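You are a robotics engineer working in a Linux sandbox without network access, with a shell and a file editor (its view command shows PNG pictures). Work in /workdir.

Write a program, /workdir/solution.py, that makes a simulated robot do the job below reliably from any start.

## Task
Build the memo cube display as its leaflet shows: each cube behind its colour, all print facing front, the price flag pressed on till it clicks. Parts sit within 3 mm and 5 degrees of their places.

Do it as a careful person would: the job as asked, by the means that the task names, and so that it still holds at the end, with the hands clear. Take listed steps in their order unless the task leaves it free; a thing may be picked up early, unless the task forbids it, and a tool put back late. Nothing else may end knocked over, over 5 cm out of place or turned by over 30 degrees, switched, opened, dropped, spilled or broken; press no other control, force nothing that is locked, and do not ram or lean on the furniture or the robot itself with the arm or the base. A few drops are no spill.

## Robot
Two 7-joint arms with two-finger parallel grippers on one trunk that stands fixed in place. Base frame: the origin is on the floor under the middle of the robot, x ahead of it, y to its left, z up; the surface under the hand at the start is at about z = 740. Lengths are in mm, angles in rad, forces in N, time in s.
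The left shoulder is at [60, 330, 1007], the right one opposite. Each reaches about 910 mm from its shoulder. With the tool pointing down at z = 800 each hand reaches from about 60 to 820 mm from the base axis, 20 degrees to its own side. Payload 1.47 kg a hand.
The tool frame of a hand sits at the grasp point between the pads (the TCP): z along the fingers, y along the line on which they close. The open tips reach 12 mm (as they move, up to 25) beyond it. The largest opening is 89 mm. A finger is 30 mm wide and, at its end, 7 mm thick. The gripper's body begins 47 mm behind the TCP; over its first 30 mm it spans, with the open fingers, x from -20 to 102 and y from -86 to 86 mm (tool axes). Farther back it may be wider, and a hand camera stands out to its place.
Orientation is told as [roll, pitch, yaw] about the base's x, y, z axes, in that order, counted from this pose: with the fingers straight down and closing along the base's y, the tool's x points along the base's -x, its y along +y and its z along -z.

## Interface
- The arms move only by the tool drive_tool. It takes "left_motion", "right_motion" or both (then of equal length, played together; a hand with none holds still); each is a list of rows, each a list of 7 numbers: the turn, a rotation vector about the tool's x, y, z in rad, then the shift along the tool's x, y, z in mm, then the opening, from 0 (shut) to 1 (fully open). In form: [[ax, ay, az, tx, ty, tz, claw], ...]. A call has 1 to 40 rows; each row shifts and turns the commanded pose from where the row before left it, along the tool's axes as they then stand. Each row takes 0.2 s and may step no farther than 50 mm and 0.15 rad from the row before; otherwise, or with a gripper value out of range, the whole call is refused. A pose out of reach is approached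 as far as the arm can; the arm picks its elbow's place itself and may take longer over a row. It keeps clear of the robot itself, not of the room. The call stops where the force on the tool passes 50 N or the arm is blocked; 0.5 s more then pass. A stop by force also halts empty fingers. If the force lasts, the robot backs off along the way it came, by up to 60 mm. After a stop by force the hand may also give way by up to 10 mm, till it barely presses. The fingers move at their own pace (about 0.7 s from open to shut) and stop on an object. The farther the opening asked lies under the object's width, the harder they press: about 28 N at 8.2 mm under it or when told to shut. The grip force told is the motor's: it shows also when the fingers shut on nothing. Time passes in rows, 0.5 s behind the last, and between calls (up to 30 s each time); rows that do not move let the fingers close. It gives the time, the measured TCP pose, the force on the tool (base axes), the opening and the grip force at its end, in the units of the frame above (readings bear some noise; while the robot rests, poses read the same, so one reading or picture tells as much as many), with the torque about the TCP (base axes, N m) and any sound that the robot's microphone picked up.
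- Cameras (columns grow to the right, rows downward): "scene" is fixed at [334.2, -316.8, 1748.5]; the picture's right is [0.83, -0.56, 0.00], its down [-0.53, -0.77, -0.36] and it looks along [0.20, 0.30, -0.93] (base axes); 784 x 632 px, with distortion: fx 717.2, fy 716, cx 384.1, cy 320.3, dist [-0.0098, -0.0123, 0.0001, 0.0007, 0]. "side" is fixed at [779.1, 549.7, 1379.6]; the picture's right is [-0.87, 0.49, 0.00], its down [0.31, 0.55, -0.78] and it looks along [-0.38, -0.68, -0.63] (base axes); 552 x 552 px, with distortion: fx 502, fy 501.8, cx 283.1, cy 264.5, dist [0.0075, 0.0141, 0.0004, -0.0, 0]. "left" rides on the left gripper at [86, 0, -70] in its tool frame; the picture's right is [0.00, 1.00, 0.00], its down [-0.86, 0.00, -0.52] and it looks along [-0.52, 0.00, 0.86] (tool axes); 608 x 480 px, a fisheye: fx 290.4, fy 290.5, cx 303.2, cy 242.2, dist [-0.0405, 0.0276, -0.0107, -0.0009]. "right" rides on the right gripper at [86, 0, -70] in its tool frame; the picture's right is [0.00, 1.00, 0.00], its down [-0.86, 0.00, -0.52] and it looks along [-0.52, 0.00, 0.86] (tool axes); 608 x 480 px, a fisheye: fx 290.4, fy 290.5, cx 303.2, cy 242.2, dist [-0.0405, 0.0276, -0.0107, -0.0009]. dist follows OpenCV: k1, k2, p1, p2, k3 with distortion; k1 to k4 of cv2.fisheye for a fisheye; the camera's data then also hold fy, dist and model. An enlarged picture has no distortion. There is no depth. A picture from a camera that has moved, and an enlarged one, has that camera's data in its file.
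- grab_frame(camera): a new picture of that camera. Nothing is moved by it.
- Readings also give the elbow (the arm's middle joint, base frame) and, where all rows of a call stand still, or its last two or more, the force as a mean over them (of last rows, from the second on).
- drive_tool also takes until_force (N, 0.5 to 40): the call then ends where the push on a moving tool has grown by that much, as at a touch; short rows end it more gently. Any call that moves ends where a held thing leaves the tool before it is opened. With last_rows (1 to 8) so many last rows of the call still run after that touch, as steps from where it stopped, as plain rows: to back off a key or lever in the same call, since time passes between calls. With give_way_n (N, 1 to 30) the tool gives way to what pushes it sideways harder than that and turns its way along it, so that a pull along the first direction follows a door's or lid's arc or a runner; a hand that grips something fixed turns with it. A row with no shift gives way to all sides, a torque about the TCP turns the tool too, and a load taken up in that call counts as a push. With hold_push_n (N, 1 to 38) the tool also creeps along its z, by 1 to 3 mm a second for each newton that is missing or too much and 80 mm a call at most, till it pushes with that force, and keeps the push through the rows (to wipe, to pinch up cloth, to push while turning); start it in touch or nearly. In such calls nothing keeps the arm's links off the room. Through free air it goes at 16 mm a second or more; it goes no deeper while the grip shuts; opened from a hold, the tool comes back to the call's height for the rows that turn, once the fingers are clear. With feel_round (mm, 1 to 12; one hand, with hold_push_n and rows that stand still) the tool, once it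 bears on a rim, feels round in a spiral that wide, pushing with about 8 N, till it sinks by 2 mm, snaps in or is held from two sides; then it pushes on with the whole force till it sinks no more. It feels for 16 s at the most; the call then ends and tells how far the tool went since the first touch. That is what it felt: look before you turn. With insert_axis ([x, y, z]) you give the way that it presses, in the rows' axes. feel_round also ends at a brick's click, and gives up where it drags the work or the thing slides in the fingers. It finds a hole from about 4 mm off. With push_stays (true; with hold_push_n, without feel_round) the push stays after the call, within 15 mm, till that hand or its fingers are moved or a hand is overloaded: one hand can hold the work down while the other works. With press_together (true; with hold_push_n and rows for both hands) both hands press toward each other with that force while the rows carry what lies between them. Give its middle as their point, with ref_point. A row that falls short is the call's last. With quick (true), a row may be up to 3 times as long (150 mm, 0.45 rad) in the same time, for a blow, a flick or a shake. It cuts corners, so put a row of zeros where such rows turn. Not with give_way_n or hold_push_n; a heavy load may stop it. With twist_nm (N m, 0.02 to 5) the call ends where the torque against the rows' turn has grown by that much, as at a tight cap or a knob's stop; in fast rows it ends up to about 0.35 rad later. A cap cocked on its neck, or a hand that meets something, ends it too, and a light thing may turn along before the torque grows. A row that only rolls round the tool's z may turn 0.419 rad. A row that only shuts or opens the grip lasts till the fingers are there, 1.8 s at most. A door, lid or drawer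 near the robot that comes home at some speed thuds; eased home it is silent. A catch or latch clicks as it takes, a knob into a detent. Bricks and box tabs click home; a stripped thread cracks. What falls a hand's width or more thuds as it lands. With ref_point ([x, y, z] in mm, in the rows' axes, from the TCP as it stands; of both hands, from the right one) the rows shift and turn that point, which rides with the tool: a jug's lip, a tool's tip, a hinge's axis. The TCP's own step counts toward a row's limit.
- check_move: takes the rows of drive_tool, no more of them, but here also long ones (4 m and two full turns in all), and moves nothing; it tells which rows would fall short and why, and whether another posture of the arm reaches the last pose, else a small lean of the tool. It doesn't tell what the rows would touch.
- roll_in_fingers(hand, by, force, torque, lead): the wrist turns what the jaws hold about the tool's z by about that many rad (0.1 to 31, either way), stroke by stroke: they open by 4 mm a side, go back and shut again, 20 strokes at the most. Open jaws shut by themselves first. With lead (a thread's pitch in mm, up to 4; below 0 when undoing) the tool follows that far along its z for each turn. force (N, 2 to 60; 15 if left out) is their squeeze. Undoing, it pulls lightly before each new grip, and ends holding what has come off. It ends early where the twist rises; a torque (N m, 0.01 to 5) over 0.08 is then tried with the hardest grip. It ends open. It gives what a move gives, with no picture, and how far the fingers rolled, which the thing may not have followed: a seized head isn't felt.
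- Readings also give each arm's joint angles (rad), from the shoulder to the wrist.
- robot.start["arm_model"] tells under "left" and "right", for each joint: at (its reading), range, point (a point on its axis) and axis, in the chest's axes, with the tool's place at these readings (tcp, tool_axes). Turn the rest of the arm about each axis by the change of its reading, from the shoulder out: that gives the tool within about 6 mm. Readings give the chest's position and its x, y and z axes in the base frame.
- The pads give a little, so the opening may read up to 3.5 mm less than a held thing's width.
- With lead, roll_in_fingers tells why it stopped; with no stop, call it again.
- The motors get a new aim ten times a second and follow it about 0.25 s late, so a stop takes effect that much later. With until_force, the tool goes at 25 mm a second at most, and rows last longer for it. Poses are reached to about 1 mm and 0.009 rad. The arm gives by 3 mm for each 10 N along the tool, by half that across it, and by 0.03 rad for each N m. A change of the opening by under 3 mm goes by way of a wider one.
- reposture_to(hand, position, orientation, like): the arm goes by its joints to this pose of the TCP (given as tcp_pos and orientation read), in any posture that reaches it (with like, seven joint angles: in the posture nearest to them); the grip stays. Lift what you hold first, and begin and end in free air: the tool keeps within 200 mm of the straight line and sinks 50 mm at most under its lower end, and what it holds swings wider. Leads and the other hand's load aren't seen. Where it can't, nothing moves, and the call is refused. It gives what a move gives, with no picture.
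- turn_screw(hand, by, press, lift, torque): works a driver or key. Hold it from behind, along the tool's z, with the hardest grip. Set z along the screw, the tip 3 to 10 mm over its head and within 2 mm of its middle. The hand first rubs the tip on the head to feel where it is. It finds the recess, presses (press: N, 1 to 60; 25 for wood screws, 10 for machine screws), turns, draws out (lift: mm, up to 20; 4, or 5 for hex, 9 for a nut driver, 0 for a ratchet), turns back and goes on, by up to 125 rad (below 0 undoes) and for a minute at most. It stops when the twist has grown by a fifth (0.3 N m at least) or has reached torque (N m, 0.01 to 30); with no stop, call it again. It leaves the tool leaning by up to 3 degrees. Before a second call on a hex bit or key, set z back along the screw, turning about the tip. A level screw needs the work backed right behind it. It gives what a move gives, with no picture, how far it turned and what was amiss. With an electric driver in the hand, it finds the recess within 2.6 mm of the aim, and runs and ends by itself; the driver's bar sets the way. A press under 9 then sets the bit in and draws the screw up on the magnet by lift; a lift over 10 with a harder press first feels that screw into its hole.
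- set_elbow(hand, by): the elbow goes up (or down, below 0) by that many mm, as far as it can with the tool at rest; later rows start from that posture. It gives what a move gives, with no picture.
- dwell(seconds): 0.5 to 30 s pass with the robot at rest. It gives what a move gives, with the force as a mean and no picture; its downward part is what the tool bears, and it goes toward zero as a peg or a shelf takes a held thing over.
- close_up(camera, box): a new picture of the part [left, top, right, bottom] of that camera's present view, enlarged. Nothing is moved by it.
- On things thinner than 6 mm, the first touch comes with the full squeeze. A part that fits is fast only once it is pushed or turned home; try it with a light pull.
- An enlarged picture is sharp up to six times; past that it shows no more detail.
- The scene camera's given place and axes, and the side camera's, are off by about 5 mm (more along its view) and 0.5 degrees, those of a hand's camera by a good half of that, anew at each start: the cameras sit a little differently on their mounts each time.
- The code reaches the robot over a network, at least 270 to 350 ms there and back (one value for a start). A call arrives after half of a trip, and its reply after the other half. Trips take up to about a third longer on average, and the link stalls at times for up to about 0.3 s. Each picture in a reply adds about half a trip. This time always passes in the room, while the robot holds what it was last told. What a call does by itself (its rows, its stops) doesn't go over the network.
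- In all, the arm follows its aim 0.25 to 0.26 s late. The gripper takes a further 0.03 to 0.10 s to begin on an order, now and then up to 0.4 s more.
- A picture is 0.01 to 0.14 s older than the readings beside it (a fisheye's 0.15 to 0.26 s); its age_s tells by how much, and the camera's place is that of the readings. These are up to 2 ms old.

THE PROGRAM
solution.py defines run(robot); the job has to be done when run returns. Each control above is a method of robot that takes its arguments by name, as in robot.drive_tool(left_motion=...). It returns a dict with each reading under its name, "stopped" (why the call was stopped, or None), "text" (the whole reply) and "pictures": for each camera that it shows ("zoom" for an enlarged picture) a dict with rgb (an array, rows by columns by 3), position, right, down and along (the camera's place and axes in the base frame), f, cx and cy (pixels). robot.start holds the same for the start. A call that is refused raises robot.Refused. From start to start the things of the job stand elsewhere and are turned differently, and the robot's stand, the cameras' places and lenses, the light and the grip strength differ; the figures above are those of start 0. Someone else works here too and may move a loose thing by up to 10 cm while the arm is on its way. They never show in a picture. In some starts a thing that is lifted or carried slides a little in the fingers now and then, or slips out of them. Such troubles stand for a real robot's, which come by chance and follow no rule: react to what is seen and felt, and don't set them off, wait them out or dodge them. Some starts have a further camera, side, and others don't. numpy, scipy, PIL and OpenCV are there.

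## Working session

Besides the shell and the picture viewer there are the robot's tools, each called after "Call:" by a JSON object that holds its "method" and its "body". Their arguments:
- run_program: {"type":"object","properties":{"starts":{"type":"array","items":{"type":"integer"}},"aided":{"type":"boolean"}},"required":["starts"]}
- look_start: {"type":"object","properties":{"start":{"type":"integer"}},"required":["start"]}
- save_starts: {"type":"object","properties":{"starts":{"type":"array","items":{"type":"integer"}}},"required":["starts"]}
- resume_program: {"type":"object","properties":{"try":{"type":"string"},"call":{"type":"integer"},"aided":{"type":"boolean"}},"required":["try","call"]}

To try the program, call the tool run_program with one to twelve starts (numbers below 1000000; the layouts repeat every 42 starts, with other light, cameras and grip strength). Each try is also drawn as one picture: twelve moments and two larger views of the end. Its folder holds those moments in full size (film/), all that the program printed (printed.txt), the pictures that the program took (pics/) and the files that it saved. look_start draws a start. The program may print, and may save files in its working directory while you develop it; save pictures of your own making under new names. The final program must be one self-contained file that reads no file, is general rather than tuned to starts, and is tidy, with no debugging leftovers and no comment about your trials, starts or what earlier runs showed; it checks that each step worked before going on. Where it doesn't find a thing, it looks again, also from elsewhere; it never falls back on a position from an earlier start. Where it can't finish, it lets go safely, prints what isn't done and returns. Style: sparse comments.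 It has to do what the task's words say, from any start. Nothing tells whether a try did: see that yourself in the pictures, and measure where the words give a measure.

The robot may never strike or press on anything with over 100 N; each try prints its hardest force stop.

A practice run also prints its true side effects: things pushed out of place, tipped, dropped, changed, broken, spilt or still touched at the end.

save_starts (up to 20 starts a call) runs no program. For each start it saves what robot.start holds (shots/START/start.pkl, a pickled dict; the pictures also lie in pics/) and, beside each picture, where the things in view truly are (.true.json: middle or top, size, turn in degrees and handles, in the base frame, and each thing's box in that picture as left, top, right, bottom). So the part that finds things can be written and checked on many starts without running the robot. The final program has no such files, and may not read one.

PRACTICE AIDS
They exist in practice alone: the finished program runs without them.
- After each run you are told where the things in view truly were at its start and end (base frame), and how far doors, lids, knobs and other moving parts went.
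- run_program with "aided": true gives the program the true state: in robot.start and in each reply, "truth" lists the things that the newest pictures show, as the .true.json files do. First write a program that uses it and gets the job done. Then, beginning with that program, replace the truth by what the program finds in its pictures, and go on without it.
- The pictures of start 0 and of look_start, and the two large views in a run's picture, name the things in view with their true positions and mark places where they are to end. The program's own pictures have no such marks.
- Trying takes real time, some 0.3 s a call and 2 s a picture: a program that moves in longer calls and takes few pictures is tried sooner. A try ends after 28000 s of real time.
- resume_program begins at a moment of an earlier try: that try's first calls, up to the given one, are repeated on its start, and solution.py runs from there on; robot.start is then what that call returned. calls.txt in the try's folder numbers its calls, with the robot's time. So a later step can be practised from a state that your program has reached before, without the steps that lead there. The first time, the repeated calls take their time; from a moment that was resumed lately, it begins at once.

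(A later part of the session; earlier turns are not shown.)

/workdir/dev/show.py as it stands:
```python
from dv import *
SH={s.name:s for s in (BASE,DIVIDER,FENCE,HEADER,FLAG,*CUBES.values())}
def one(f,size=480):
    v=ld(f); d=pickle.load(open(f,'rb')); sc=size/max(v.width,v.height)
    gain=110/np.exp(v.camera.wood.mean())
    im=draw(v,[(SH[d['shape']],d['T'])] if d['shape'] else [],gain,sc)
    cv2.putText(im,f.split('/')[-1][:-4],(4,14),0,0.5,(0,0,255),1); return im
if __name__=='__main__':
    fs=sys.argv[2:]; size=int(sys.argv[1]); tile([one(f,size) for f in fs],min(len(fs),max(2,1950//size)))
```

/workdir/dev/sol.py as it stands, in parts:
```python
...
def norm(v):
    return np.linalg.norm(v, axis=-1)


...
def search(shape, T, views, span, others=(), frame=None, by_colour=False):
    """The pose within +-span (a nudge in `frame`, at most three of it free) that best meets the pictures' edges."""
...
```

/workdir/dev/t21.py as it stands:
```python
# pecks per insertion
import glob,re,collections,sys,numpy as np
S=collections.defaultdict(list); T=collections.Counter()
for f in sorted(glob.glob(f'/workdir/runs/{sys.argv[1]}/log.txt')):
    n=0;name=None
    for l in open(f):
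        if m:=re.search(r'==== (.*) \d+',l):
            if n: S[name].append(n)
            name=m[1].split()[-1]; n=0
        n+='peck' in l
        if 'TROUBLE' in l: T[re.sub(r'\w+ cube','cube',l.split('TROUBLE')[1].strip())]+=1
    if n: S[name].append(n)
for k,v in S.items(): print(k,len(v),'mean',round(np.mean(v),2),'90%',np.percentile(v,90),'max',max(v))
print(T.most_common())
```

Call:
{"method": "run_program", "body": {"starts": [157,163,164,165,166,167,168,169,170,171,172,173], "aided": true}}

```text
start 157: the program ran to its end; ended at 807 s after 449 calls; force stops 0; side effects: none; picture: runs/029_start157/film.png
truly, at the start (base frame, mm): display base middle [439.0, -34.0, 757.0], turned 11.0 degrees; divider middle [648.0, 23.0, 762.0], turned -72.0 degrees; divider middle [660.0, -15.0, 762.0], turned -72.0 degrees; divider middle [673.0, -53.0, 762.0], turned -72.0 degrees; front fence middle [783.0, -252.0, 758.0], turned 171.0 degrees; header board middle [776.0, -297.0, 808.0], turned 171.0 degrees; memo cube middle [712.0, 239.0, 765.0], turned -65.0 degrees; memo cube middle [695.0, 110.0, 765.0], turned -71.0 degrees; memo cube middle [472.0, 130.0, 765.0], turned -106.0 degrees; memo cube middle [564.0, 117.0, 765.0], turned 8.0 degrees; price flag middle [615.0, -256.0, 772.0], turned 140.0 degrees; marker cap middle [555.0, 320.0, 756.0], turned -90.0 degrees; marker cap middle [555.0, 380.0, 756.0], turned -90.0 degrees
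truly, at the end (base frame, mm): display base middle [439.0, -34.0, 757.0], turned 11.0 degrees; divider middle [441.0, -45.0, 764.0], turned 11.0 degrees; divider middle [387.0, -55.0, 764.0], turned 11.0 degrees; divider middle [496.0, -34.0, 764.0], turned 11.0 degrees; front fence middle [447.0, -71.0, 763.0], turned 11.0 degrees; header board middle [431.0, 8.0, 813.0], turned 11.0 degrees; memo cube middle [358.0, -59.0, 776.0], turned 11.0 degrees; memo cube middle [414.0, -48.0, 776.0], turned 11.0 degrees; memo cube middle [468.0, -39.0, 776.0], turned 11.0 degrees; memo cube middle [523.0, -28.0, 776.0], turned 11.0 degrees; price flag middle [495.0, 19.0, 898.0], turned 11.0 degrees; marker cap middle [555.0, 440.0, 756.0], turned -90.0 degrees; marker cap middle [555.0, 380.0, 756.0], turned -90.0 degrees; marker block middle [590.0, 600.0, 757.0], turned -90.0 degrees
calls 449 cpu 33 {'drive_tool': (282, 443), 'set_elbow': (19, 20), 'grab_frame': (37, 86), 'close_up': (111, 209)}

start 163: the program ran to its end; ended at 781 s after 452 calls; force stops 0; side effects: none; picture: runs/029_start163/film.png
truly, at the start (base frame, mm): display base middle [488.0, -96.0, 757.0], turned -74.0 degrees; divider middle [647.0, -3.0, 762.0], turned -66.0 degrees; divider middle [664.0, -39.0, 762.0], turned -66.0 degrees; divider middle [680.0, -75.0, 762.0], turned -66.0 degrees; front fence middle [712.0, -282.0, 758.0], turned 175.0 degrees; header board middle [708.0, -327.0, 808.0], turned 175.0 degrees; memo cube middle [728.0, 88.0, 765.0], turned -99.0 degrees; memo cube middle [648.0, 77.0, 765.0], turned -109.0 degrees; memo cube middle [486.0, 191.0, 765.0], turned -92.0 degrees; memo cube middle [457.0, 94.0, 765.0], turned 38.0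 degrees; price flag middle [685.0, -156.0, 772.0], turned -104.0 degrees; marker cap middle [555.0, 270.0, 756.0], turned -90.0 degrees; marker cap middle [555.0, 330.0, 756.0], turned -90.0 degrees; nib holder middle [625.0, 270.0, 766.0], turned -90.0 degrees; nib holder middle [625.0, 330.0, 766.0], turned -90.0 degrees; marker cap middle [555.0, 390.0, 756.0], turned -90.0 degrees
truly, at the end (base frame, mm): display base middle [488.0, -96.0, 757.0], turned -74.0 degrees; divider middle [477.0, -100.0, 764.0], turned -74.0 degrees; divider middle [462.0, -46.0, 764.0], turned -74.0 degrees; divider middle [493.0, -153.0, 764.0], turned -74.0 degrees; front fence middle [452.0, -107.0, 763.0], turned -74.0 degrees; header board middle [530.0, -84.0, 813.0], turned -74.0 degrees; memo cube middle [456.0, -20.0, 776.0], turned -74.0 degrees; memo cube middle [472.0, -73.0, 776.0], turned -74.0 degrees; memo cube middle [487.0, -126.0, 776.0], turned -74.0 degrees; memo cube middle [503.0, -179.0, 776.0], turned -74.0 degrees; price flag middle [548.0, -147.0, 898.0], turned -74.0 degrees; marker cap middle [555.0, 390.0, 756.0], turned -90.0 degrees; marker block middle [590.0, 550.0, 757.0], turned -90.0 degrees
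calls 452 cpu 36 {'drive_tool': (283, 436), 'set_elbow': (22, 24), 'grab_frame': (37, 84), 'close_up': (110, 203)}

start 164: the program ran to its end; ended at 842 s after 446 calls; force stops 0; side effects: none; picture: runs/029_start164/film.png
truly, at the start (base frame, mm): display base middle [552.0, -165.0, 757.0], turned 86.0 degrees; divider middle [669.0, -157.0, 762.0], turned -84.0 degrees; divider middle [673.0, -197.0, 762.0], turned -84.0 degrees; divider middle [678.0, -237.0, 762.0], turned -84.0 degrees; front fence middle [549.0, -422.0, 758.0], turned -151.0 degrees; header board middle [571.0, -461.0, 808.0], turned -151.0 degrees; memo cube middle [784.0, 74.0, 765.0], turned -116.0 degrees; memo cube middle [666.0, -1.0, 765.0], turned -61.0 degrees; memo cube middle [462.0, 52.0, 765.0], turned -148.0 degrees; memo cube middle [540.0, 28.0, 765.0], turned -91.0 degrees; price flag middle [436.0, -226.0, 772.0], turned 136.0 degrees; board holder middle [560.0, -443.0, 749.0], turned -151.0 degrees; divider holder middle [673.0, -197.0, 748.0], turned -84.0 degrees; marker cap middle [555.0, 220.0, 756.0], turned -90.0 degrees; marker cap middle [555.0, 280.0, 756.0], turned -90.0 degrees; nib holder middle [625.0, 220.0, 766.0], turned -90.0 degrees
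truly, at the end (base frame, mm): display base middle [552.0, -165.0, 757.0], turned 86.0 degrees; divider middle [568.0, -110.0, 764.0], turned 86.0 degrees; divider middle [560.0, -221.0, 764.0], turned 86.0 degrees; divider middle [564.0, -165.0, 764.0], turned 86.0 degrees; front fence middle [590.0, -167.0, 763.0], turned 86.0 degrees; header board middle [510.0, -161.0, 813.0], turned 86.0 degrees; memo cube middle [558.0, -249.0, 776.0], turned 86.0 degrees; memo cube middle [561.0, -193.0, 776.0], turned 86.0 degrees; memo cube middle [565.0, -138.0, 776.0], turned 86.0 degrees; memo cube middle [569.0, -82.0, 776.0], turned 86.0 degrees; price flag middle [515.0, -97.0, 898.0], turned 86.0 degrees; board holder middle [560.0, -443.0, 749.0], turned -151.0 degrees; marker block middle [590.0, 500.0, 757.0], turned -90.0 degrees; brown mailer right front ear middle [83.0, 712.0, 741.0], turned to -0.0 degrees (shut 90.0, open 0.0); marker cap middle [555.0, 340.0, 756.0], turned -90.0 degrees
truly, parts that move: brown mailer right front ear turns from 90 (shut) to 0 (open) degrees: -0 at the start, -0 to -0 on the way, -0 at the end
calls 446 cpu 36 {'drive_tool': (280, 472), 'set_elbow': (18, 21), 'grab_frame': (37, 73), 'close_up': (110, 200), 'reposture_to': (1, 3)}

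start 165: the program ran to its end; ended at 730 s after 415 calls; force stops 0; side effects: none; picture: runs/029_start165/film.png
truly, at the start (base frame, mm): display base middle [435.0, -45.0, 757.0], turned -75.0 degrees; divider middle [688.0, 36.0, 762.0], turned -84.0 degrees; divider middle [692.0, -4.0, 762.0], turned -84.0 degrees; divider middle [696.0, -44.0, 762.0], turned -84.0 degrees; front fence middle [581.0, -291.0, 758.0], turned -175.0 degrees; header board middle [585.0, -337.0, 808.0], turned -175.0 degrees; memo cube middle [684.0, 306.0, 765.0], turned 109.0 degrees; memo cube middle [599.0, 94.0, 765.0], turned -16.0 degrees; memo cube middle [427.0, 241.0, 765.0], turned 152.0 degrees; memo cube middle [565.0, 230.0, 765.0], turned -104.0 degrees; price flag middle [618.0, -62.0, 772.0], turned 69.0 degrees; marker cap middle [555.0, 370.0, 756.0], turned -90.0 degrees; nib holder middle [625.0, 370.0, 766.0], turned -90.0 degrees; marker cap middle [555.0, 430.0, 756.0], turned -90.0 degrees; nib holder middle [625.0, 430.0, 766.0], turned -90.0 degrees; ink cartridge middle [715.0, 385.0, 803.0], turned -90.0 degrees
truly, at the end (base frame, mm): display base middle [435.0, -45.0, 757.0], turned -75.0 degrees; divider middle [410.0, 6.0, 764.0], turned -75.0 degrees; divider middle [424.0, -47.0, 764.0], turned -75.0 degrees; divider middle [438.0, -101.0, 764.0], turned -75.0 degrees; front fence middle [398.0, -54.0, 763.0], turned -75.0 degrees; header board middle [476.0, -34.0, 813.0], turned -75.0 degrees; memo cube middle [404.0, 33.0, 776.0], turned -75.0 degrees; memo cube middle [418.0, -20.0, 776.0], turned -75.0 degrees; memo cube middle [433.0, -73.0, 776.0], turned -75.0 degrees; memo cube middle [447.0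, -129.0, 776.0], turned -75.0 degrees; price flag middle [492.0, -97.0, 898.0], turned -75.0 degrees; marker cap middle [555.0, 490.0, 756.0], turned -90.0 degrees; marker cap middle [555.0, 430.0, 756.0], turned -90.0 degrees; marker cap middle [555.0, 370.0, 756.0], turned -90.0 degrees
calls 415 cpu 36 {'drive_tool': (258, 409), 'grab_frame': (32, 66), 'close_up': (109, 217), 'set_elbow': (16, 22)}

start 166: the program ran to its end; ended at 1127 s after 613 calls; force stops 0; side effects: none; picture: runs/029_start166/film.png
truly, at the start (base frame, mm): display base middle [526.0, -13.0, 757.0], turned -6.0 degrees; divider middle [730.0, -15.0, 762.0], turned -98.0 degrees; divider middle [725.0, -54.0, 762.0], turned -98.0 degrees; divider middle [719.0, -94.0, 762.0], turned -98.0 degrees; front fence middle [774.0, -285.0, 758.0], turned 148.0 degrees; header board middle [750.0, -324.0, 808.0], turned 148.0 degrees; memo cube middle [661.0, 221.0, 765.0], turned -111.0 degrees; memo cube middle [728.0, 68.0, 765.0], turned -93.0 degrees; memo cube middle [519.0, 210.0, 765.0], turned 88.0 degrees; memo cube middle [456.0, 110.0, 765.0], turned -61.0 degrees; price flag middle [628.0, -148.0, 772.0], turned -83.0 degrees; marker cap middle [555.0, 320.0, 756.0], turned -90.0 degrees; nib holder middle [625.0, 320.0, 766.0], turned -90.0 degrees; marker cap middle [555.0, 380.0, 756.0], turned -90.0 degrees; nib holder middle [625.0, 380.0, 766.0], turned -90.0 degrees; ink cartridge middle [715.0, 335.0, 803.0], turned -90.0 degrees
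truly, at the end (base frame, mm): display base middle [526.0, -13.0, 757.0], turned -6.0 degrees; divider middle [469.0, -19.0, 764.0], turned -6.0 degrees; divider middle [525.0, -25.0, 764.0], turned -6.0 degrees; divider middle [581.0, -30.0, 764.0], turned -6.0 degrees; front fence middle [523.0, -51.0, 763.0], turned -6.0 degrees; header board middle [530.0, 29.0, 813.0], turned -6.0 degrees; memo cube middle [442.0, -14.0, 776.0], turned -6.0 degrees; memo cube middle [497.0, -20.0, 776.0], turned -5.0 degrees; memo cube middle [553.0, -25.0, 776.0], turned -6.0 degrees; memo cube middle [608.0, -32.0, 776.0], turned -6.0 degrees; price flag middle [595.0, 23.0, 898.0], turned -6.0 degrees; marker cap middle [555.0, 440.0, 756.0], turned -90.0 degrees; marker cap middle [555.0, 380.0, 756.0], turned -90.0 degrees; marker block middle [590.0, 600.0, 757.0], turned -90.0 degrees
the blue cube did not go in
the blue cube did not go in
the blue cube did not go in
the blue cube did not go in
the blue cube is put back
the pink cube slipped out of the fingers
calls 613 cpu 42 {'drive_tool': (415, 651), 'set_elbow': (19, 21), 'grab_frame': (48, 94), 'close_up': (131, 216)}

start 167: the program ran to its end; ended at 794 s after 436 calls; force stops 0; side effects: none; picture: runs/029_start167/film.png
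truly, at the start (base frame, mm): display base middle [484.0, 10.0, 757.0], turned -15.0 degrees; divider middle [683.0, -48.0, 762.0], turned -79.0 degrees; divider middle [690.0, -87.0, 762.0], turned -79.0 degrees; divider middle [698.0, -126.0, 762.0], turned -79.0 degrees; front fence middle [538.0, -269.0, 758.0], turned 149.0 degrees; header board middle [514.0, -308.0, 808.0], turned 149.0 degrees; memo cube middle [656.0, 306.0, 765.0], turned -74.0 degrees; memo cube middle [678.0, 136.0, 765.0], turned -110.0 degrees; memo cube middle [508.0, 274.0, 765.0], turned -111.0 degrees; memo cube middle [441.0, 141.0, 765.0], turned -90.0 degrees; price flag middle [538.0, -142.0, 772.0], turned 54.0 degrees; board holder middle [526.0, -289.0, 749.0], turned 149.0 degrees; marker cap middle [555.0, 370.0, 756.0], turned -90.0 degrees; nib holder middle [625.0, 370.0, 766.0], turned -90.0 degrees; marker cap middle [555.0, 430.0, 756.0], turned -90.0 degrees; ink cartridge middle [715.0, 385.0, 803.0], turned -90.0 degrees
truly, at the end (base frame, mm): display base middle [484.0, 10.0, 757.0], turned -15.0 degrees; divider middle [481.0, -1.0, 764.0], turned -16.0 degrees; divider middle [427.0, 14.0, 764.0], turned -15.0 degrees; divider middle [535.0, -16.0, 764.0], turned -15.0 degrees; front fence middle [474.0, -26.0, 763.0], turned -15.0 degrees; header board middle [495.0, 52.0, 813.0], turned -15.0 degrees; memo cube middle [401.0, 23.0, 776.0], turned -16.0 degrees; memo cube middle [454.0, 9.0, 776.0], turned -16.0 degrees; memo cube middle [508.0, -6.0, 776.0], turned -16.0 degrees; memo cube middle [562.0, -22.0, 776.0], turned -16.0 degrees; price flag middle [558.0, 34.0, 898.0], turned -16.0 degrees; marker cap middle [555.0, 490.0, 756.0], turned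 -90.0 degrees; marker cap middle [555.0, 430.0, 756.0], turned -90.0 degrees; marker cap middle [555.0, 370.0, 756.0], turned -90.0 degrees
calls 436 cpu 34 {'drive_tool': (271, 465), 'set_elbow': (24, 26), 'grab_frame': (33, 75), 'close_up': (107, 205), 'reposture_to': (1, 2)}

start 168: the program ran to its end; ended at 753 s after 393 calls; force stops 0; side effects: none; picture: runs/029_start168/film.png
truly, at the start (base frame, mm): display base middle [488.0, -96.0, 757.0], turned 104.0 degrees; divider middle [621.0, -138.0, 762.0], turned -77.0 degrees; divider middle [630.0, -177.0, 762.0], turned -77.0 degrees; divider middle [639.0, -216.0, 762.0], turned -77.0 degrees; front fence middle [581.0, -393.0, 758.0], turned 159.0 degrees; header board middle [565.0, -435.0, 808.0], turned 159.0 degrees; memo cube middle [710.0, 145.0, 765.0], turned 85.0 degrees; memo cube middle [606.0, 95.0, 765.0], turned -124.0 degrees; memo cube middle [510.0, 209.0, 765.0], turned 12.0 degrees; memo cube middle [474.0, 107.0, 765.0], turned -90.0 degrees; price flag middle [637.0, -303.0, 772.0], turned -69.0 degrees; marker cap middle [505.0, 270.0, 756.0], turned -90.0 degrees; nib holder middle [575.0, 270.0, 766.0], turned -90.0 degrees; marker cap middle [505.0, 330.0, 756.0], turned -90.0 degrees; ink cartridge middle [665.0, 285.0, 803.0], turned -90.0 degrees; nib holder middle [575.0, 330.0, 766.0], turned -90.0 degrees
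truly, at the end (base frame, mm): display base middle [488.0, -96.0, 757.0], turned 104.0 degrees; divider middle [499.0, -93.0, 764.0], turned 104.0 degrees; divider middle [513.0, -148.0, 764.0], turned 104.0 degrees; divider middle [486.0, -39.0, 764.0], turned 104.0 degrees; front fence middle [525.0, -87.0, 763.0], turned 104.0 degrees; header board middle [447.0, -107.0, 813.0], turned 104.0 degrees; memo cube middle [519.0, -175.0, 776.0], turned 104.0 degrees; memo cube middle [505.0, -121.0, 776.0], turned 104.0 degrees; memo cube middle [491.0, -67.0, 776.0], turned 104.0 degrees; memo cube middle [479.0, -12.0, 776.0], turned 104.0 degrees; price flag middle [432.0, -44.0, 898.0], turned 104.0 degrees; marker cap middle [505.0, 390.0, 756.0], turned -90.0 degrees; marker block middle [540.0, 550.0, 757.0], turned -90.0 degrees; marker cap middle [505.0, 330.0, 756.0], turned -90.0 degrees; board holder middle [572.0, -416.0, 749.0], turned 159.0 degrees; nib holder middle [575.0, 390.0, 766.0], turned -90.0 degrees
calls 393 cpu 34 {'drive_tool': (238, 407), 'set_elbow': (15, 19), 'grab_frame': (32, 76), 'close_up': (107, 210), 'reposture_to': (1, 5)}

start 169: the program ran to its end; ended at 783 s after 419 calls; force stops 0; side effects: none; picture: runs/029_start169/film.png
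truly, at the start (base frame, mm): display base middle [464.0, -62.0, 757.0], turned 25.0 degrees; divider middle [647.0, -79.0, 762.0], turned -61.0 degrees; divider middle [667.0, -114.0, 762.0], turned -61.0 degrees; divider middle [686.0, -149.0, 762.0], turned -61.0 degrees; front fence middle [507.0, -333.0, 758.0], turned -144.0 degrees; header board middle [534.0, -370.0, 808.0], turned -144.0 degrees; memo cube middle [682.0, 242.0, 765.0], turned -75.0 degrees; memo cube middle [672.0, 81.0, 765.0], turned -85.0 degrees; memo cube middle [598.0, 129.0, 765.0], turned -89.0 degrees; memo cube middle [457.0, 154.0, 765.0], turned -85.0 degrees; price flag middle [492.0, -203.0, 772.0], turned -108.0 degrees; marker cap middle [505.0, 320.0, 756.0], turned -90.0 degrees; board holder middle [521.0, -352.0, 749.0], turned -144.0 degrees; nib holder middle [575.0, 320.0, 766.0], turned -90.0 degrees; marker cap middle [505.0, 380.0, 756.0], turned -90.0 degrees; ink cartridge middle [665.0, 335.0, 803.0], turned -90.0 degrees
truly, at the end (base frame, mm): display base middle [465.0, -62.0, 757.0], turned 25.0 degrees; divider middle [419.0, -96.0, 764.0], turned 25.0 degrees; divider middle [469.0, -73.0, 764.0], turned 25.0 degrees; divider middle [519.0, -49.0, 764.0], turned 25.0 degrees; front fence middle [481.0, -97.0, 763.0], turned 25.0 degrees; header board middle [447.0, -24.0, 813.0], turned 25.0 degrees; memo cube middle [394.0, -108.0, 776.0], turned 25.0 degrees; memo cube middle [444.0, -84.0, 776.0], turned 25.0 degrees; memo cube middle [494.0, -60.0, 776.0], turned 25.0 degrees; memo cube middle [544.0, -36.0, 776.0], turned 25.0 degrees; price flag middle [507.0, 2.0, 898.0], turned 26.0 degrees; marker cap middle [505.0, 440.0, 756.0], turned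 -90.0 degrees; marker cap middle [505.0, 380.0, 756.0], turned -90.0 degrees; marker block middle [540.0, 600.0, 757.0], turned -90.0 degrees; nib holder middle [575.0, 440.0, 766.0], turned -90.0 degrees; marker cap middle [505.0, 320.0, 756.0], turned -90.0 degrees
calls 419 cpu 34 {'drive_tool': (267, 443), 'set_elbow': (14, 16), 'grab_frame': (32, 68), 'close_up': (106, 200)}

start 170: the program ran to its end; ended at 768 s after 457 calls; force stops 0; side effects: none; picture: runs/029_start170/film.png
truly, at the start (base frame, mm): display base middle [401.0, -105.0, 757.0], turned -107.0 degrees; divider middle [648.0, -119.0, 762.0], turned -80.0 degrees; divider middle [655.0, -159.0, 762.0], turned -80.0 degrees; divider middle [661.0, -198.0, 762.0], turned -80.0 degrees; front fence middle [663.0, -324.0, 758.0], turned -167.0 degrees; header board middle [674.0, -368.0, 808.0], turned -167.0 degrees; memo cube middle [669.0, 262.0, 765.0], turned -167.0 degrees; memo cube middle [661.0, 84.0, 765.0], turned -128.0 degrees; memo cube middle [427.0, 181.0, 765.0], turned -75.0 degrees; memo cube middle [480.0, 83.0, 765.0], turned -106.0 degrees; price flag middle [564.0, -77.0, 772.0], turned -43.0 degrees; marker cap middle [505.0, 320.0, 756.0], turned -90.0 degrees; nib holder middle [575.0, 320.0, 766.0], turned -90.0 degrees; marker cap middle [505.0, 380.0, 756.0], turned -90.0 degrees; ink cartridge middle [665.0, 335.0, 803.0], turned -90.0 degrees; nib holder middle [575.0, 380.0, 766.0], turned -90.0 degrees
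truly, at the end (base frame, mm): display base middle [400.0, -105.0, 757.0], turned -107.0 degrees; divider middle [373.0, -155.0, 764.0], turned -107.0 degrees; divider middle [406.0, -49.0, 764.0], turned -107.0 degrees; divider middle [389.0, -101.0, 764.0], turned -107.0 degrees; front fence middle [364.0, -94.0, 763.0], turned -107.0 degrees; header board middle [441.0, -118.0, 813.0], turned -107.0 degrees; memo cube middle [415.0, -24.0, 776.0], turned -107.0 degrees; memo cube middle [400.0, -76.0, 776.0], turned -107.0 degrees; memo cube middle [383.0, -128.0, 776.0], turned -107.0 degrees; memo cube middle [366.0, -183.0, 776.0], turned -107.0 degrees; price flag middle [421.0, -180.0, 898.0], turned -107.0 degrees; marker cap middle [505.0, 440.0, 756.0], turned -90.0 degrees; marker cap middle [505.0, 380.0, 756.0], turned -90.0 degrees; marker block middle [540.0, 600.0, 757.0], turned -90.0 degrees; nib holder middle [575.0, 440.0, 766.0], turned -90.0 degrees; marker cap middle [505.0, 320.0, 756.0], turned -90.0 degrees
the right hand met something
the fence rests on a wall
the fence rests on a wall
calls 457 cpu 37 {'drive_tool': (282, 447), 'set_elbow': (17, 19), 'grab_frame': (36, 71), 'close_up': (122, 239)}

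start 171: the program ran to its end; ended at 972 s after 525 calls; force stops 0; side effects: none; picture: runs/029_start171/film.png
truly, at the start (base frame, mm): display base middle [476.0, -144.0, 757.0], turned -6.0 degrees; divider middle [554.0, 54.0, 762.0], turned -89.0 degrees; divider middle [555.0, 14.0, 762.0], turned -89.0 degrees; divider middle [555.0, -26.0, 762.0], turned -89.0 degrees; front fence middle [518.0, -378.0, 758.0], turned -146.0 degrees; header board middle [543.0, -416.0, 808.0], turned -146.0 degrees; memo cube middle [610.0, 176.0, 765.0], turned -99.0 degrees; memo cube middle [640.0, 26.0, 765.0], turned -80.0 degrees; memo cube middle [460.0, 162.0, 765.0], turned -87.0 degrees; memo cube middle [379.0, 47.0, 765.0], turned -118.0 degrees; price flag middle [467.0, -257.0, 772.0], turned -113.0 degrees; divider holder middle [554.0, 14.0, 748.0], turned -89.0 degrees; marker cap middle [505.0, 270.0, 756.0], turned -90.0 degrees; nib holder middle [575.0, 270.0, 766.0], turned -90.0 degrees; ink cartridge middle [665.0, 285.0, 803.0], turned -90.0 degrees; marker cap middle [505.0, 330.0, 756.0], turned -90.0 degrees
truly, at the end (base frame, mm): display base middle [476.0, -144.0, 757.0], turned -6.0 degrees; divider middle [530.0, -161.0, 764.0], turned -6.0 degrees; divider middle [475.0, -155.0, 764.0], turned -7.0 degrees; divider middle [420.0, -150.0, 764.0], turned -6.0 degrees; front fence middle [472.0, -181.0, 763.0], turned -6.0 degrees; header board middle [481.0, -102.0, 813.0], turned -6.0 degrees; memo cube middle [393.0, -144.0, 776.0], turned -6.0 degrees; memo cube middle [447.0, -150.0, 776.0], turned -6.0 degrees; memo cube middle [502.0, -157.0, 776.0], turned -6.0 degrees; memo cube middle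 [558.0, -162.0, 776.0], turned -6.0 degrees; price flag middle [546.0, -109.0, 898.0], turned -6.0 degrees; marker cap middle [505.0, 390.0, 756.0], turned -90.0 degrees; marker block middle [540.0, 550.0, 757.0], turned -90.0 degrees; board holder middle [531.0, -398.0, 749.0], turned -146.0 degrees; marker cap middle [505.0, 330.0, 756.0], turned -90.0 degrees; nib holder middle [575.0, 390.0, 766.0], turned -90.0 degrees
the divider slipped out of the fingers
the fence rests on a wall
the pink cube slipped out of the fingers
calls 525 cpu 49 {'drive_tool': (328, 565), 'set_elbow': (25, 32), 'grab_frame': (45, 95), 'close_up': (126, 228), 'reposture_to': (1, 3)}

start 172: the program ran to its end; ended at 949 s after 498 calls; force stops 0; side effects: none; picture: runs/029_start172/film.png
truly, at the start (base frame, mm): display base middle [523.0, 33.0, 757.0], turned 166.0 degrees; divider middle [705.0, 8.0, 762.0], turned -83.0 degrees; divider middle [710.0, -32.0, 762.0], turned -83.0 degrees; divider middle [715.0, -71.0, 762.0], turned -83.0 degrees; front fence middle [667.0, -272.0, 758.0], turned 168.0 degrees; header board middle [658.0, -317.0, 808.0], turned 168.0 degrees; memo cube middle [654.0, 293.0, 765.0], turned 58.0 degrees; memo cube middle [741.0, 140.0, 765.0], turned -60.0 degrees; memo cube middle [492.0, 294.0, 765.0], turned -52.0 degrees; memo cube middle [623.0, 200.0, 765.0], turned -29.0 degrees; price flag middle [636.0, -111.0, 772.0], turned -66.0 degrees; marker cap middle [555.0, 370.0, 756.0], turned -90.0 degrees; nib holder middle [625.0, 370.0, 766.0], turned -90.0 degrees; marker cap middle [555.0, 430.0, 756.0], turned -90.0 degrees; ink cartridge middle [715.0, 385.0, 803.0], turned -90.0 degrees; nib holder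 middle [625.0, 430.0, 766.0], turned -90.0 degrees
truly, at the end (base frame, mm): display base middle [523.0, 33.0, 757.0], turned 166.0 degrees; divider middle [526.0, 44.0, 764.0], turned 166.0 degrees; divider middle [580.0, 30.0, 764.0], turned 166.0 degrees; divider middle [472.0, 57.0, 764.0], turned 165.0 degrees; front fence middle [532.0, 69.0, 763.0], turned 166.0 degrees; header board middle [513.0, -9.0, 813.0], turned 165.0 degrees; memo cube middle [607.0, 22.0, 776.0], turned 166.0 degrees; memo cube middle [552.0, 37.0, 776.0], turned 166.0 degrees; memo cube middle [499.0, 48.0, 776.0], turned 166.0 degrees; memo cube middle [445.0, 63.0, 776.0], turned 165.0 degrees; price flag middle [450.0, 7.0, 898.0], turned 166.0 degrees; marker cap middle [555.0, 490.0, 756.0], turned -90.0 degrees; marker cap middle [555.0, 430.0, 756.0], turned -90.0 degrees; marker cap middle [555.0, 370.0, 756.0], turned -90.0 degrees
the green cube has moved
the pink cube slipped out of the fingers
the base is not where it was
calls 498 cpu 43 {'set_elbow': (21, 24), 'drive_tool': (309, 533), 'grab_frame': (46, 89), 'close_up': (122, 211)}

start 173: the program ran to its end; ended at 788 s after 416 calls; force stops 0; side effects: none; picture: runs/029_start173/film.png
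truly, at the start (base frame, mm): display base middle [405.0, -174.0, 757.0], turned -73.0 degrees; divider middle [666.0, -58.0, 762.0], turned -89.0 degrees; divider middle [667.0, -98.0, 762.0], turned -89.0 degrees; divider middle [667.0, -138.0, 762.0], turned -89.0 degrees; front fence middle [656.0, -365.0, 758.0], turned -174.0 degrees; header board middle [661.0, -410.0, 808.0], turned -174.0 degrees; memo cube middle [690.0, 133.0, 765.0], turned -113.0 degrees; memo cube middle [609.0, 28.0, 765.0], turned -101.0 degrees; memo cube middle [545.0, 166.0, 765.0], turned 35.0 degrees; memo cube middle [529.0, 3.0, 765.0], turned 23.0 degrees; price flag middle [572.0, -148.0, 772.0], turned 78.0 degrees; marker cap middle [505.0, 270.0, 756.0], turned -90.0 degrees; nib holder middle [575.0, 270.0, 766.0], turned -90.0 degrees; marker cap middle [505.0, 330.0, 756.0], turned -90.0 degrees; ink cartridge middle [665.0, 285.0, 803.0], turned -90.0 degrees; nib holder middle [575.0, 330.0, 766.0], turned -90.0 degrees
truly, at the end (base frame, mm): display base middle [405.0, -174.0, 757.0], turned -73.0 degrees; divider middle [378.0, -124.0, 764.0], turned -73.0 degrees; divider middle [394.0, -178.0, 764.0], turned -73.0 degrees; divider middle [410.0, -231.0, 764.0], turned -73.0 degrees; front fence middle [368.0, -186.0, 763.0], turned -73.0 degrees; header board middle [445.0, -162.0, 813.0], turned -73.0 degrees; memo cube middle [371.0, -98.0, 776.0], turned -73.0 degrees; memo cube middle [388.0, -150.0, 776.0], turned -73.0 degrees; memo cube middle [403.0, -205.0, 776.0], turned -73.0 degrees; memo cube middle [419.0, -258.0, 776.0], turned -73.0 degrees; price flag middle [464.0, -224.0, 898.0], turned -74.0 degrees; marker cap middle [505.0, 390.0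, 756.0], turned -90.0 degrees; marker block middle [540.0, 550.0, 757.0], turned -90.0 degrees; marker cap middle [505.0, 330.0, 756.0], turned -90.0 degrees; nib holder middle [575.0, 390.0, 766.0], turned -90.0 degrees
calls 416 cpu 35 {'drive_tool': (252, 423), 'set_elbow': (22, 27), 'grab_frame': (32, 64), 'close_up': (108, 198), 'reposture_to': (2, 7)}
```

```bash
cd /workdir && python3 dev/t21.py '029_*'; dev/lg 029_start166 170 | sed -n '/==== blue/,/==== green/p' | awk '!/peck/ || /peck \(0, 0\)|peck \(0.8, 0\)|peck \(-0.8, 0\)/' | cut -c1-150 | head -60; dev/lg 029_start170 170 | sed -n '/==== fence/,/==== yellow/p' | grep -v "patches\|facing\|base "; dev/lg 029_start171 170 | sed -n '/==== fence/,/==== yellow/p' | grep -v "patches\|facing\|base "
```

```text
divider 36 mean 3.25 90% 3.0 max 8
fence 12 mean 2.92 90% 4.0 max 9
cube 49 mean 4.02 90% 3.0 max 44
header 12 mean 3.58 90% 4.9 max 7
flag 12 mean 1.58 90% 2.9000000000000004 max 4
[('the cube did not go in', 4), ('the cube slipped out of the fingers', 3), ('the fence rests on a wall', 3), ('the cube is put back', 1), ('the right hand met something', 1), ('the divider slipped out of the fingers', 1), ('the cube has moved', 1), ('the base is not where it was', 1)]
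[236] ==== blue cube 451
[242] facing blue cube [0.11 0.11 0.09 0.46]
[242] inspect blue cube 0.96 err [-0.5, -0.2, -0.0] -0 tilt 0
[243] options [((96.2), 'l', [-3.0, 0.0, 52.0], (50.6)), ((97.2), 'l', [-3.0, 0.0, 52.0], (50.6)), ((99.9), 'l', [-7.0, 0.0, 53.0], (50.6))]
[243] options [((3.5), 'l', [-0.0, -3.0, 52.0], (50.6)), ((5.0), 'l', [-0.0, -3.0, 58.0], (50.6)), ((6.3), 'l', [-0.0, -3.0, 63.0], (50.6))]
[246] relay [ 480. -150.  740.]
[249] check 0.97 [-0.31 -0.03 -0.51] [-0.15 -0.12  0.05]
[254] check 0.91 [-0.07 -0.05 -0.13] [-0.28 -0.03 -0.04]
[255] grip 50.8 27.6 [-0.2  0.8  0.1] [ 0.21 -0.02  0.36] [ 0.13 -0.23  0.09]
[256] carry 880
[269] facing blue cube [0.43 0.11 0.1  0.1 ]
[269] inspect blue cube 0.77 err [-0.5, 0.3, -0.5] -0 tilt 0
[270] options [((0.6), 'r', [0.0, 0.0, 51.0], (50.6)), ((0.7), 'r', [0.0, 0.0, 51.0], (50.6)), ((1.5), 'r', [0.0, 0.0, 57.0], (50.6))]
[272] check 0.86 [0.03 0.68 0.48] [1.12 0.73 0.02]
[278] check 0.93 [-0.12  0.09 -0.5 ] [ 0.05 -0.05  0.21]
[279] grip 50.8 27.8 [ 0.4 -1.   0. ] [-1.98 -0.43  0.5 ] [-0.29 -0.11 -0.08]
[280] carry 880
[282] base right 0.93 0.94 [ 0.06 -0.02 -0.21] [-0.02  0.05  0.02]
[283] in hand 0.41 [-9.6   2.06  3.58] [ 0.02  1.88 -0.13] err [-11.3, 3.4, 23.9] 0 tilt 1
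[286]   peck (0, 0) [[1.8, 7.2, 40.2], [1.8, 7.3, 40.7]] False [-4.65 -1.18 20.89] miss [1.8 7.2 7.3] [0. 0. 0.]
[288]   peck (0.8, 0) [[0.0, 1.4, 41.3], [0.0, 1.5, 41.2]] True [-0.02 -0.81  0.2 ] miss [-0.8  1.4  1.5] [0. 0. 0.]
[290]   peck (-0.8, 0) [[-1.5, 2.0, 40.8], [-1.5, 2.0, 40.8]] True [-0.78 -0.28  0.1 ] miss [-0.7  2.   2. ] [-0.5  0.   0. ]
[306] TROUBLE the blue cube did not go in
[306] carry 815
[308] base right 0.88 0.88 [ 0.08  0.23 -0.19] [-0.01  0.04  0.09]
[309] in hand 0.47 [-7.15 -0.25  0.4 ] [0.06 1.77 0.17] err [-18.3, 3.5, 13.4] 0 tilt 9
[312]   peck (0, 0) [[0.1, 5.3, 41.4], [0.1, 5.7, 41.7]] True [-1.39 -0.24  3.5 ] miss [0.1 5.3 5.7] [0. 0. 0.]
[314]   peck (0.8, 0) [[1.4, 2.1, 41.9], [1.4, 2.4, 42.2]] True [-0.71  1.04  0.5 ] miss [0.6 2.1 2.4] [0.1 3.2 3.4]
[316]   peck (-0.8, 0) [[0.6, 0.7, 41.7], [0.6, 0.6, 42.0]] True [0.52 0.85 0.8 ] miss [1.4 0.7 0.6] [0.5 4.5 4.8]
[332] TROUBLE the blue cube did not go in
[332] carry 815
[334] base right 0.94 0.95 [0.08 0.05 0.07] [-0.02  0.06  0.02]
[335] in hand 0.36 [15.91  0.65 -9.13] [ 0.02 -1.99  0.48] err [-4.1, 3.2, 2.9] 1 tilt 10
[339]   peck (0, 0) [[-0.2, -0.2, 31.0], [-0.2, -0.3, 30.9]] True [-0.32  0.17  0.1 ] miss [-0.2 -0.2 -0.3] [0. 0. 0.]
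[341]   peck (0.8, 0) [[1.8, -0.4, 31.1], [1.8, -0.5, 31.2]] True [-0.16 -0.42  1.2 ] miss [ 1.  -0.4 -0.5] [-0.1  0.   0. ]
[343]   peck (-0.8, 0) [[0.5, -0.1, 30.8], [0.5, -0.2, 30.9]] True [ 0.13 -0.39  1.3 ] miss [ 1.3 -0.1 -0.2] [0.5 0.  0. ]
[359] TROUBLE the blue cube did not go in
[359] carry 815
[361] base right 0.94 0.95 [0.08 0.25 0.02] [-0.05  0.04 -0.01]
[362] in hand 0.48 [-9.7   0.77  6.29] [-0.11  3.87 -0.27] err [-11.2, 4.3, 9.1] 0 tilt 8
[366]   peck (0, 0) [[1.1, 0.0, 36.7], [1.1, -0.0, 37.0]] True [-0.78 -0.28 -0.  ] miss [ 1.1  0.  -0. ] [0. 0. 0.]
[368]   peck (0.8, 0) [[1.1, -0.6, 36.6], [1.1, -0.6, 36.8]] True [-0.23  0.28  0.5 ] miss [ 0.3 -0.6 -0.6] [0.7 0.  0. ]
[370]   peck (-0.8, 0) [[-0.7, -0.2, 36.5], [-0.7, -0.3, 36.7]] True [ 0.78  0.28 -0.2 ] miss [ 0.1 -0.2 -0.3] [0.8 0.  0. ]
[386] TROUBLE the blue cube did not go in
[386] TROUBLE the blue cube is put back
[388] carry 880
[393] ==== blue cube 699
[401] facing blue cube [0.28 0.07 0.07 0.11]
[401] inspect blue cube 0.29 err [0.1, 12.5, -0.7] 0 tilt 0
[412] facing blue cube [0.11 0.11 0.1  0.48]
[412] inspect blue cube 0.74 err [-0.9, 0.6, -0.6] 0 tilt 0
[413] options [((0.6), 'r', [0.0, 0.0, 51.0], (50.6)), ((0.6), 'r', [0.0, 0.0, 51.0], (50.6)), ((1.5), 'r', [0.0, 0.0, 57.0], (50.6))]
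[416] check 0.86 [0.5  0.13 0.28] [-0.31  0.17  0.07]
[421] check 0.96 [ 0.02  0.29 -0.19] [ 0.02 -0.11  0.01]
[422] grip 50.8 27.3 [ 0.5 -0.2  0.3] [1.76 0.51 1.47] [ 0.17 -0.4   0.11]
[423] carry 815
[425] base right 0.96 0.97 [-0.19 -0.55 -0.14] [-0.05 -0.   -0.04]
[426] in hand 0.98 [ 0.57  0.14 -0.75] [ 0.13 -0.48  0.03] err [0.7, 0.1, -1.1] 0 tilt 1
[431]   peck (0, 0) [[-0.2, -0.1, 25.8], [-0.2, 0.3, 25.8]] False [ 0.97  0.4  -0.39] miss [-0.2 -0.1  0.3] [0. 0. 0.]
[433]   peck (0, 0) [[-0.3, -0.6, 18.2], [-0.3, -0.2, 18.2]] False [-0.62 -0.76 -1.21] miss [-0.3 -0.6 -0.2] [0.  0.1 0.1]
[153] ==== fence 268
[161] inspect fence 0.88 err [0.5, 0.1, 0.1] 0 tilt 0
[162] options [((7.0), 'r', [109.0, 0.0, 36.0], (3.0)), ((8.0), 'r', [111.0, 0.0, 35.0], (3.0)), ((8.1), 'r', [111.0, 0.0, 37.0], (3.0))]
[164] check 0.9 [ 0.56 -0.3  -0.04] [-0.01 -0.02 -0.04]
[170] TROUBLE the right hand met something
[173] ==== fence 304
[181] inspect fence 0.87 err [0.6, 0.1, 0.2] 0 tilt 0
[182] options [((12.2), 'r', [109.0, -0.0, 36.0], (3.0)), ((12.7), 'r', [111.0, -0.0, 37.0], (3.0)), ((12.9), 'r', [111.0, -0.0, 35.0], (3.0))]
[184] check 0.77 [-0.15  0.22  0.  ] [ 0.05 -0.03  0.02]
[189] check 0.77 [-0.08 -0.48 -0.23] [ 0.07 -0.05  0.16]
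[190] grip 2.6 24.6 [ 0.6 -0.3  0.7] [ 0.46 -0.08 -0.56] [0.07 0.07 0.26]
[191] carry 886
[192] post 2.7 [587. -31. 987.] -2.88 36
[197] in hand 0.54 [ 0.5  -0.12  0.35] [-0.1   0.24  0.13] err [0.1, -0.0, 0.4] 0 tilt 0
[201]   peck (0, 0) [[-0.3, 0.1, 19.1], [-0.1, -0.7, 28.7]] False [0.43 0.65 0.1 ] miss [ 0.2  0.1 -0.7] [0. 0. 0.]
[203]   peck (0, 0) [[-0.2, -0.1, 16.3], [-0.0, -0.9, 25.9]] True [ 0.67  0.2  -0.1 ] miss [ 0.1 -0.1 -0.9] [ 0.   0.  -0.4]
[205]   peck (0.8, 0) [[-0.3, -0.7, 16.3], [-0.2, 0.8, 24.3]] False [-0.01  0.72  1.7 ] miss [ 0.2 -0.7  0. ] [ 0.   0.  -0.9]
[208] in hand 0.46 [ 0.38  0.11 -0.16] [ 0.01 -0.1   0.03] err [-0.4, 0.1, -0.1] -0 tilt 2
[208] ends [[-113.3, 1.1, 23.5], [112.5, -0.7, 16.0]]
[208] TROUBLE the fence rests on a wall
[208] carry 815
[212] in hand 0.7 [ 0.25 -0.81 -0.29] [-0.11 -0.55  0.51] err [-1.2, 0.0, 0.3] 1 tilt 0
[216]   peck (0, 0) [[-0.7, -0.3, 20.7], [-0.5, -0.5, 30.9]] False [-0.18  0.58 -1.  ] miss [ 0.6 -0.3 -0.5] [0. 0. 0.]
[218]   peck (0, 0) [[0.3, -0.3, 16.7], [0.4, 0.1, 22.6]] True [0.24 0.91 1.  ] miss [-0.3 -0.3  0.1] [ 0.   0.  -0.3]
[220]   peck (0.8, 0) [[0.4, -0.1, 16.7], [0.4, 0.0, 20.1]] True [ 0.44 -0.08  1.3 ] miss [-0.4 -0.1 -0.8] [ 0.   0.  -0.3]
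[223] in hand 0.48 [0.32 0.01 1.58] [-0.01  0.94  0.04] err [-1.1, -0.4, 0.1] 1 tilt 2
[223] ends [[-112.6, 0.5, 23.4], [113.3, -0.1, 16.5]]
[223] TROUBLE the fence rests on a wall
[223] carry 815
[227] in hand 0.76 [-0.25 -0.59 -0.89] [-0.18 -0.38  0.19] err [-1.8, -0.6, -0.3] 1 tilt 1
[232]   peck (0, 0) [[0.6, -0.8, 19.9], [0.9, -0.7, 30.0]] True [0.27 0.81 0.3 ] miss [-0.8 -0.8 -0.7] [0. 0. 0.]
[234]   peck (0, 0) [[-0.0, -0.8, 16.6], [0.1, -0.8, 24.8]] True [ 0.85 -0.05 -0.3 ] miss [-0.1 -0.8 -0.8] [ 0.   0.  -0.4]
[236]   peck (0.8, 0) [[0.4, -0.2, 16.6], [0.5, 0.1, 21.5]] True [0.68 0.52 0.2 ] miss [-0.5 -0.2 -0.7] [ 0.   0.  -0.9]
[239] in hand 0.49 [0.11 0.06 0.25] [-0.03  0.13  0.06] err [-1.0, -0.0, -0.7] 1 tilt 2
[239] ends [[-112.4, 0.2, 21.8], [113.6, 0.2, 16.5]]
[243] press -1.0 [-0.4 -0.4  3.6]
[246] placed 0.77 [-0.48 -0.73 -0.05] [-1.59 -0.   -0.01] err [-0.3, 0.2, -0.2] -0 tilt 0
[246] ==== yellow cube 416
[194] ==== fence 359
[202] inspect fence 0.89 err [-0.7, -1.1, 0.6] -0 tilt 0
[203] options [((7.1), 'r', [-109.0, 0.0, 36.0], (3.0)), ((8.0), 'r', [-111.0, 0.0, 35.0], (3.0)), ((8.3), 'r', [-114.0, 0.0, 36.0], (3.0))]
[206] check 0.72 [-0.79 -0.06 -0.03] [0.   0.01 0.06]
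[212] check 0.82 [-0.01 -0.28  0.03] [-0.    0.    0.04]
[213] grip 3.0 25.5 [-0.2  0.2 -0.2] [ 0.63  0.3  -0.66] [ 0.08  0.06 -0.26]
[214] carry 885
[215] post 1.3 [ 471.  117. 1042.] -1.57 25
[220] in hand 0.85 [-0.7  -0.42 -0.34] [-0.17  0.33 -0.06] err [-0.4, -0.2, -0.2] -0 tilt 1
[226]   peck (0, 0) [[-0.0, -1.0, 20.8], [0.1, -0.3, 28.9]] False [-0.39 -0.14  0.8 ] miss [-0.1 -1.  -0.3] [0. 0. 0.]
[228]   peck (0, 0) [[-0.6, -0.1, 13.1], [-0.6, 0.1, 17.2]] False [ 0.04 -0.4  -0.4 ] miss [ 0.6 -0.1  0.1] [ 0.   0.  -0.2]
[231] in hand 0.87 [ 0.82 -0.12  5.15] [-0.18 -2.42 -0.05] err [-0.7, 0.1, -0.1] -0 tilt 2
[231] ends [[-112.6, -0.2, 17.3], [113.3, -0.7, 22.8]]
[231] TROUBLE the fence rests on a wall
[231] carry 818
[235] in hand 0.86 [-0.05 -0.5  -0.17] [-0.17 -0.12  0.01] err [-0.7, -0.7, 0.3] -0 tilt 0
[241]   peck (0, 0) [[0.6, 0.1, 20.7], [0.8, 0.2, 30.4]] True [-0.17 -0.32 -0.  ] miss [-0.7  0.1  0.2] [0. 0. 0.]
[243]   peck (0, 0) [[0.1, 0.8, 13.9], [0.2, 0.0, 18.8]] False [-2.86  0.39 -0.2 ] miss [-0.2  0.8  0. ] [0.  0.  0.1]
[246] in hand 0.88 [ 0.13 -0.27 -0.32] [-0.19  0.08 -0.14] err [0.0, -0.9, -0.1] -0 tilt 1
[246] ends [[-112.6, -0.2, 18.8], [113.4, 0.1, 13.6]]
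[250] press -1.2 [ 1.2 -0.2  0.8]
[253] placed 0.86 [-0.27 -0.52  0.06] [-1.04  0.12 -0.15] err [-0.6, -1.0, -0.2] -0 tilt 0
[253] ==== yellow cube 457
```

```bash
cd /workdir && R=runs/029_start166; python3 dev/show.py 480 $R/v283*held.pkl $R/v309*held.pkl $R/v335*held.pkl $R/v362*held.pkl $R/v426*held.pkl $R/v401*inspect.pkl; grep -h "in hand" runs/02[0-9]_*/log.txt | awk '{print $4}' | sort -n | head -40 | tr '\n' ' '; python3 - <<'E'
import glob,re,collections,numpy as np
S=collections.defaultdict(list)
for f in sorted(glob.glob('/workdir/runs/02[0-9]_*/log.txt')):
    for l in open(f):
        if m:=re.search(r'==== (.*) \d+',l): name=m[1].split()[-1]
        if m:=re.search(r'in hand ([\d.]+) .* err (\[.*?\])',l): S[name].append((float(m[1]),round(np.linalg.norm(eval(m[2])),1),f[14:-8],l[:5]))
for k,v in S.items():
    print(k,len(v),np.percentile([a[0] for a in v],[1,5,25,50]))
    print('   bad',[a for a in v if a[1]>2.6][:30])
    print('   low ok',sorted(a[0] for a in v if a[1]<=2.6)[:12])
E
```

```text
0.32 0.33 0.34 0.35 0.36 0.36 0.41 0.45 0.46 0.47 0.47 0.48 0.48 0.48 0.49 0.5 0.5 0.5 0.52 0.52 0.54 0.54 0.54 0.54 0.54 0.54 0.55 0.56 0.57 0.57 0.57 0.57 0.58 0.58 0.58 0.59 0.59 0.6 0.6 0.6 divider 287 [0.62 0.69 0.78 0.82]
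   bad []
   low ok [0.58, 0.62, 0.62, 0.62, 0.64, 0.65, 0.65, 0.65, 0.66, 0.66, 0.67, 0.68]
fence 191 [0.339 0.485 0.64  0.73 ]
   bad [(0.33, np.float64(10.6), '022_start33', '[262]'), (0.6, np.float64(4.5), '026_start132', '[209]'), (0.35, np.float64(20.2), '028_start157', '[206]'), (0.32, np.float64(20.9), '028_start157', '[217]'), (0.34, np.float64(23.0), '028_start157', '[228]'), (0.36, np.float64(19.5), '028_start157', '[239]')]
   low ok [0.45, 0.46, 0.47, 0.48, 0.48, 0.49, 0.5, 0.5, 0.5, 0.52, 0.54, 0.54]
cube 300 [0.4799 0.9    0.95   0.98  ]
   bad [(0.41, np.float64(26.7), '029_start166', '[283]'), (0.47, np.float64(22.9), '029_start166', '[309]'), (0.36, np.float64(6.0), '029_start166', '[335]'), (0.48, np.float64(15.1), '029_start166', '[362]')]
   low ok [0.83, 0.84, 0.86, 0.86, 0.86, 0.86, 0.87, 0.88, 0.89, 0.89, 0.9, 0.9]
header 80 [0.5595 0.6195 0.72   0.78  ]
   bad []
   low ok [0.52, 0.57, 0.6, 0.61, 0.62, 0.62, 0.62, 0.63, 0.63, 0.65, 0.67, 0.67]
flag 101 [0.9  0.94 0.99 1.  ]
   bad []
   low ok [0.89, 0.9, 0.93, 0.93, 0.93, 0.94, 0.94, 0.95, 0.95, 0.96, 0.96, 0.97]
```

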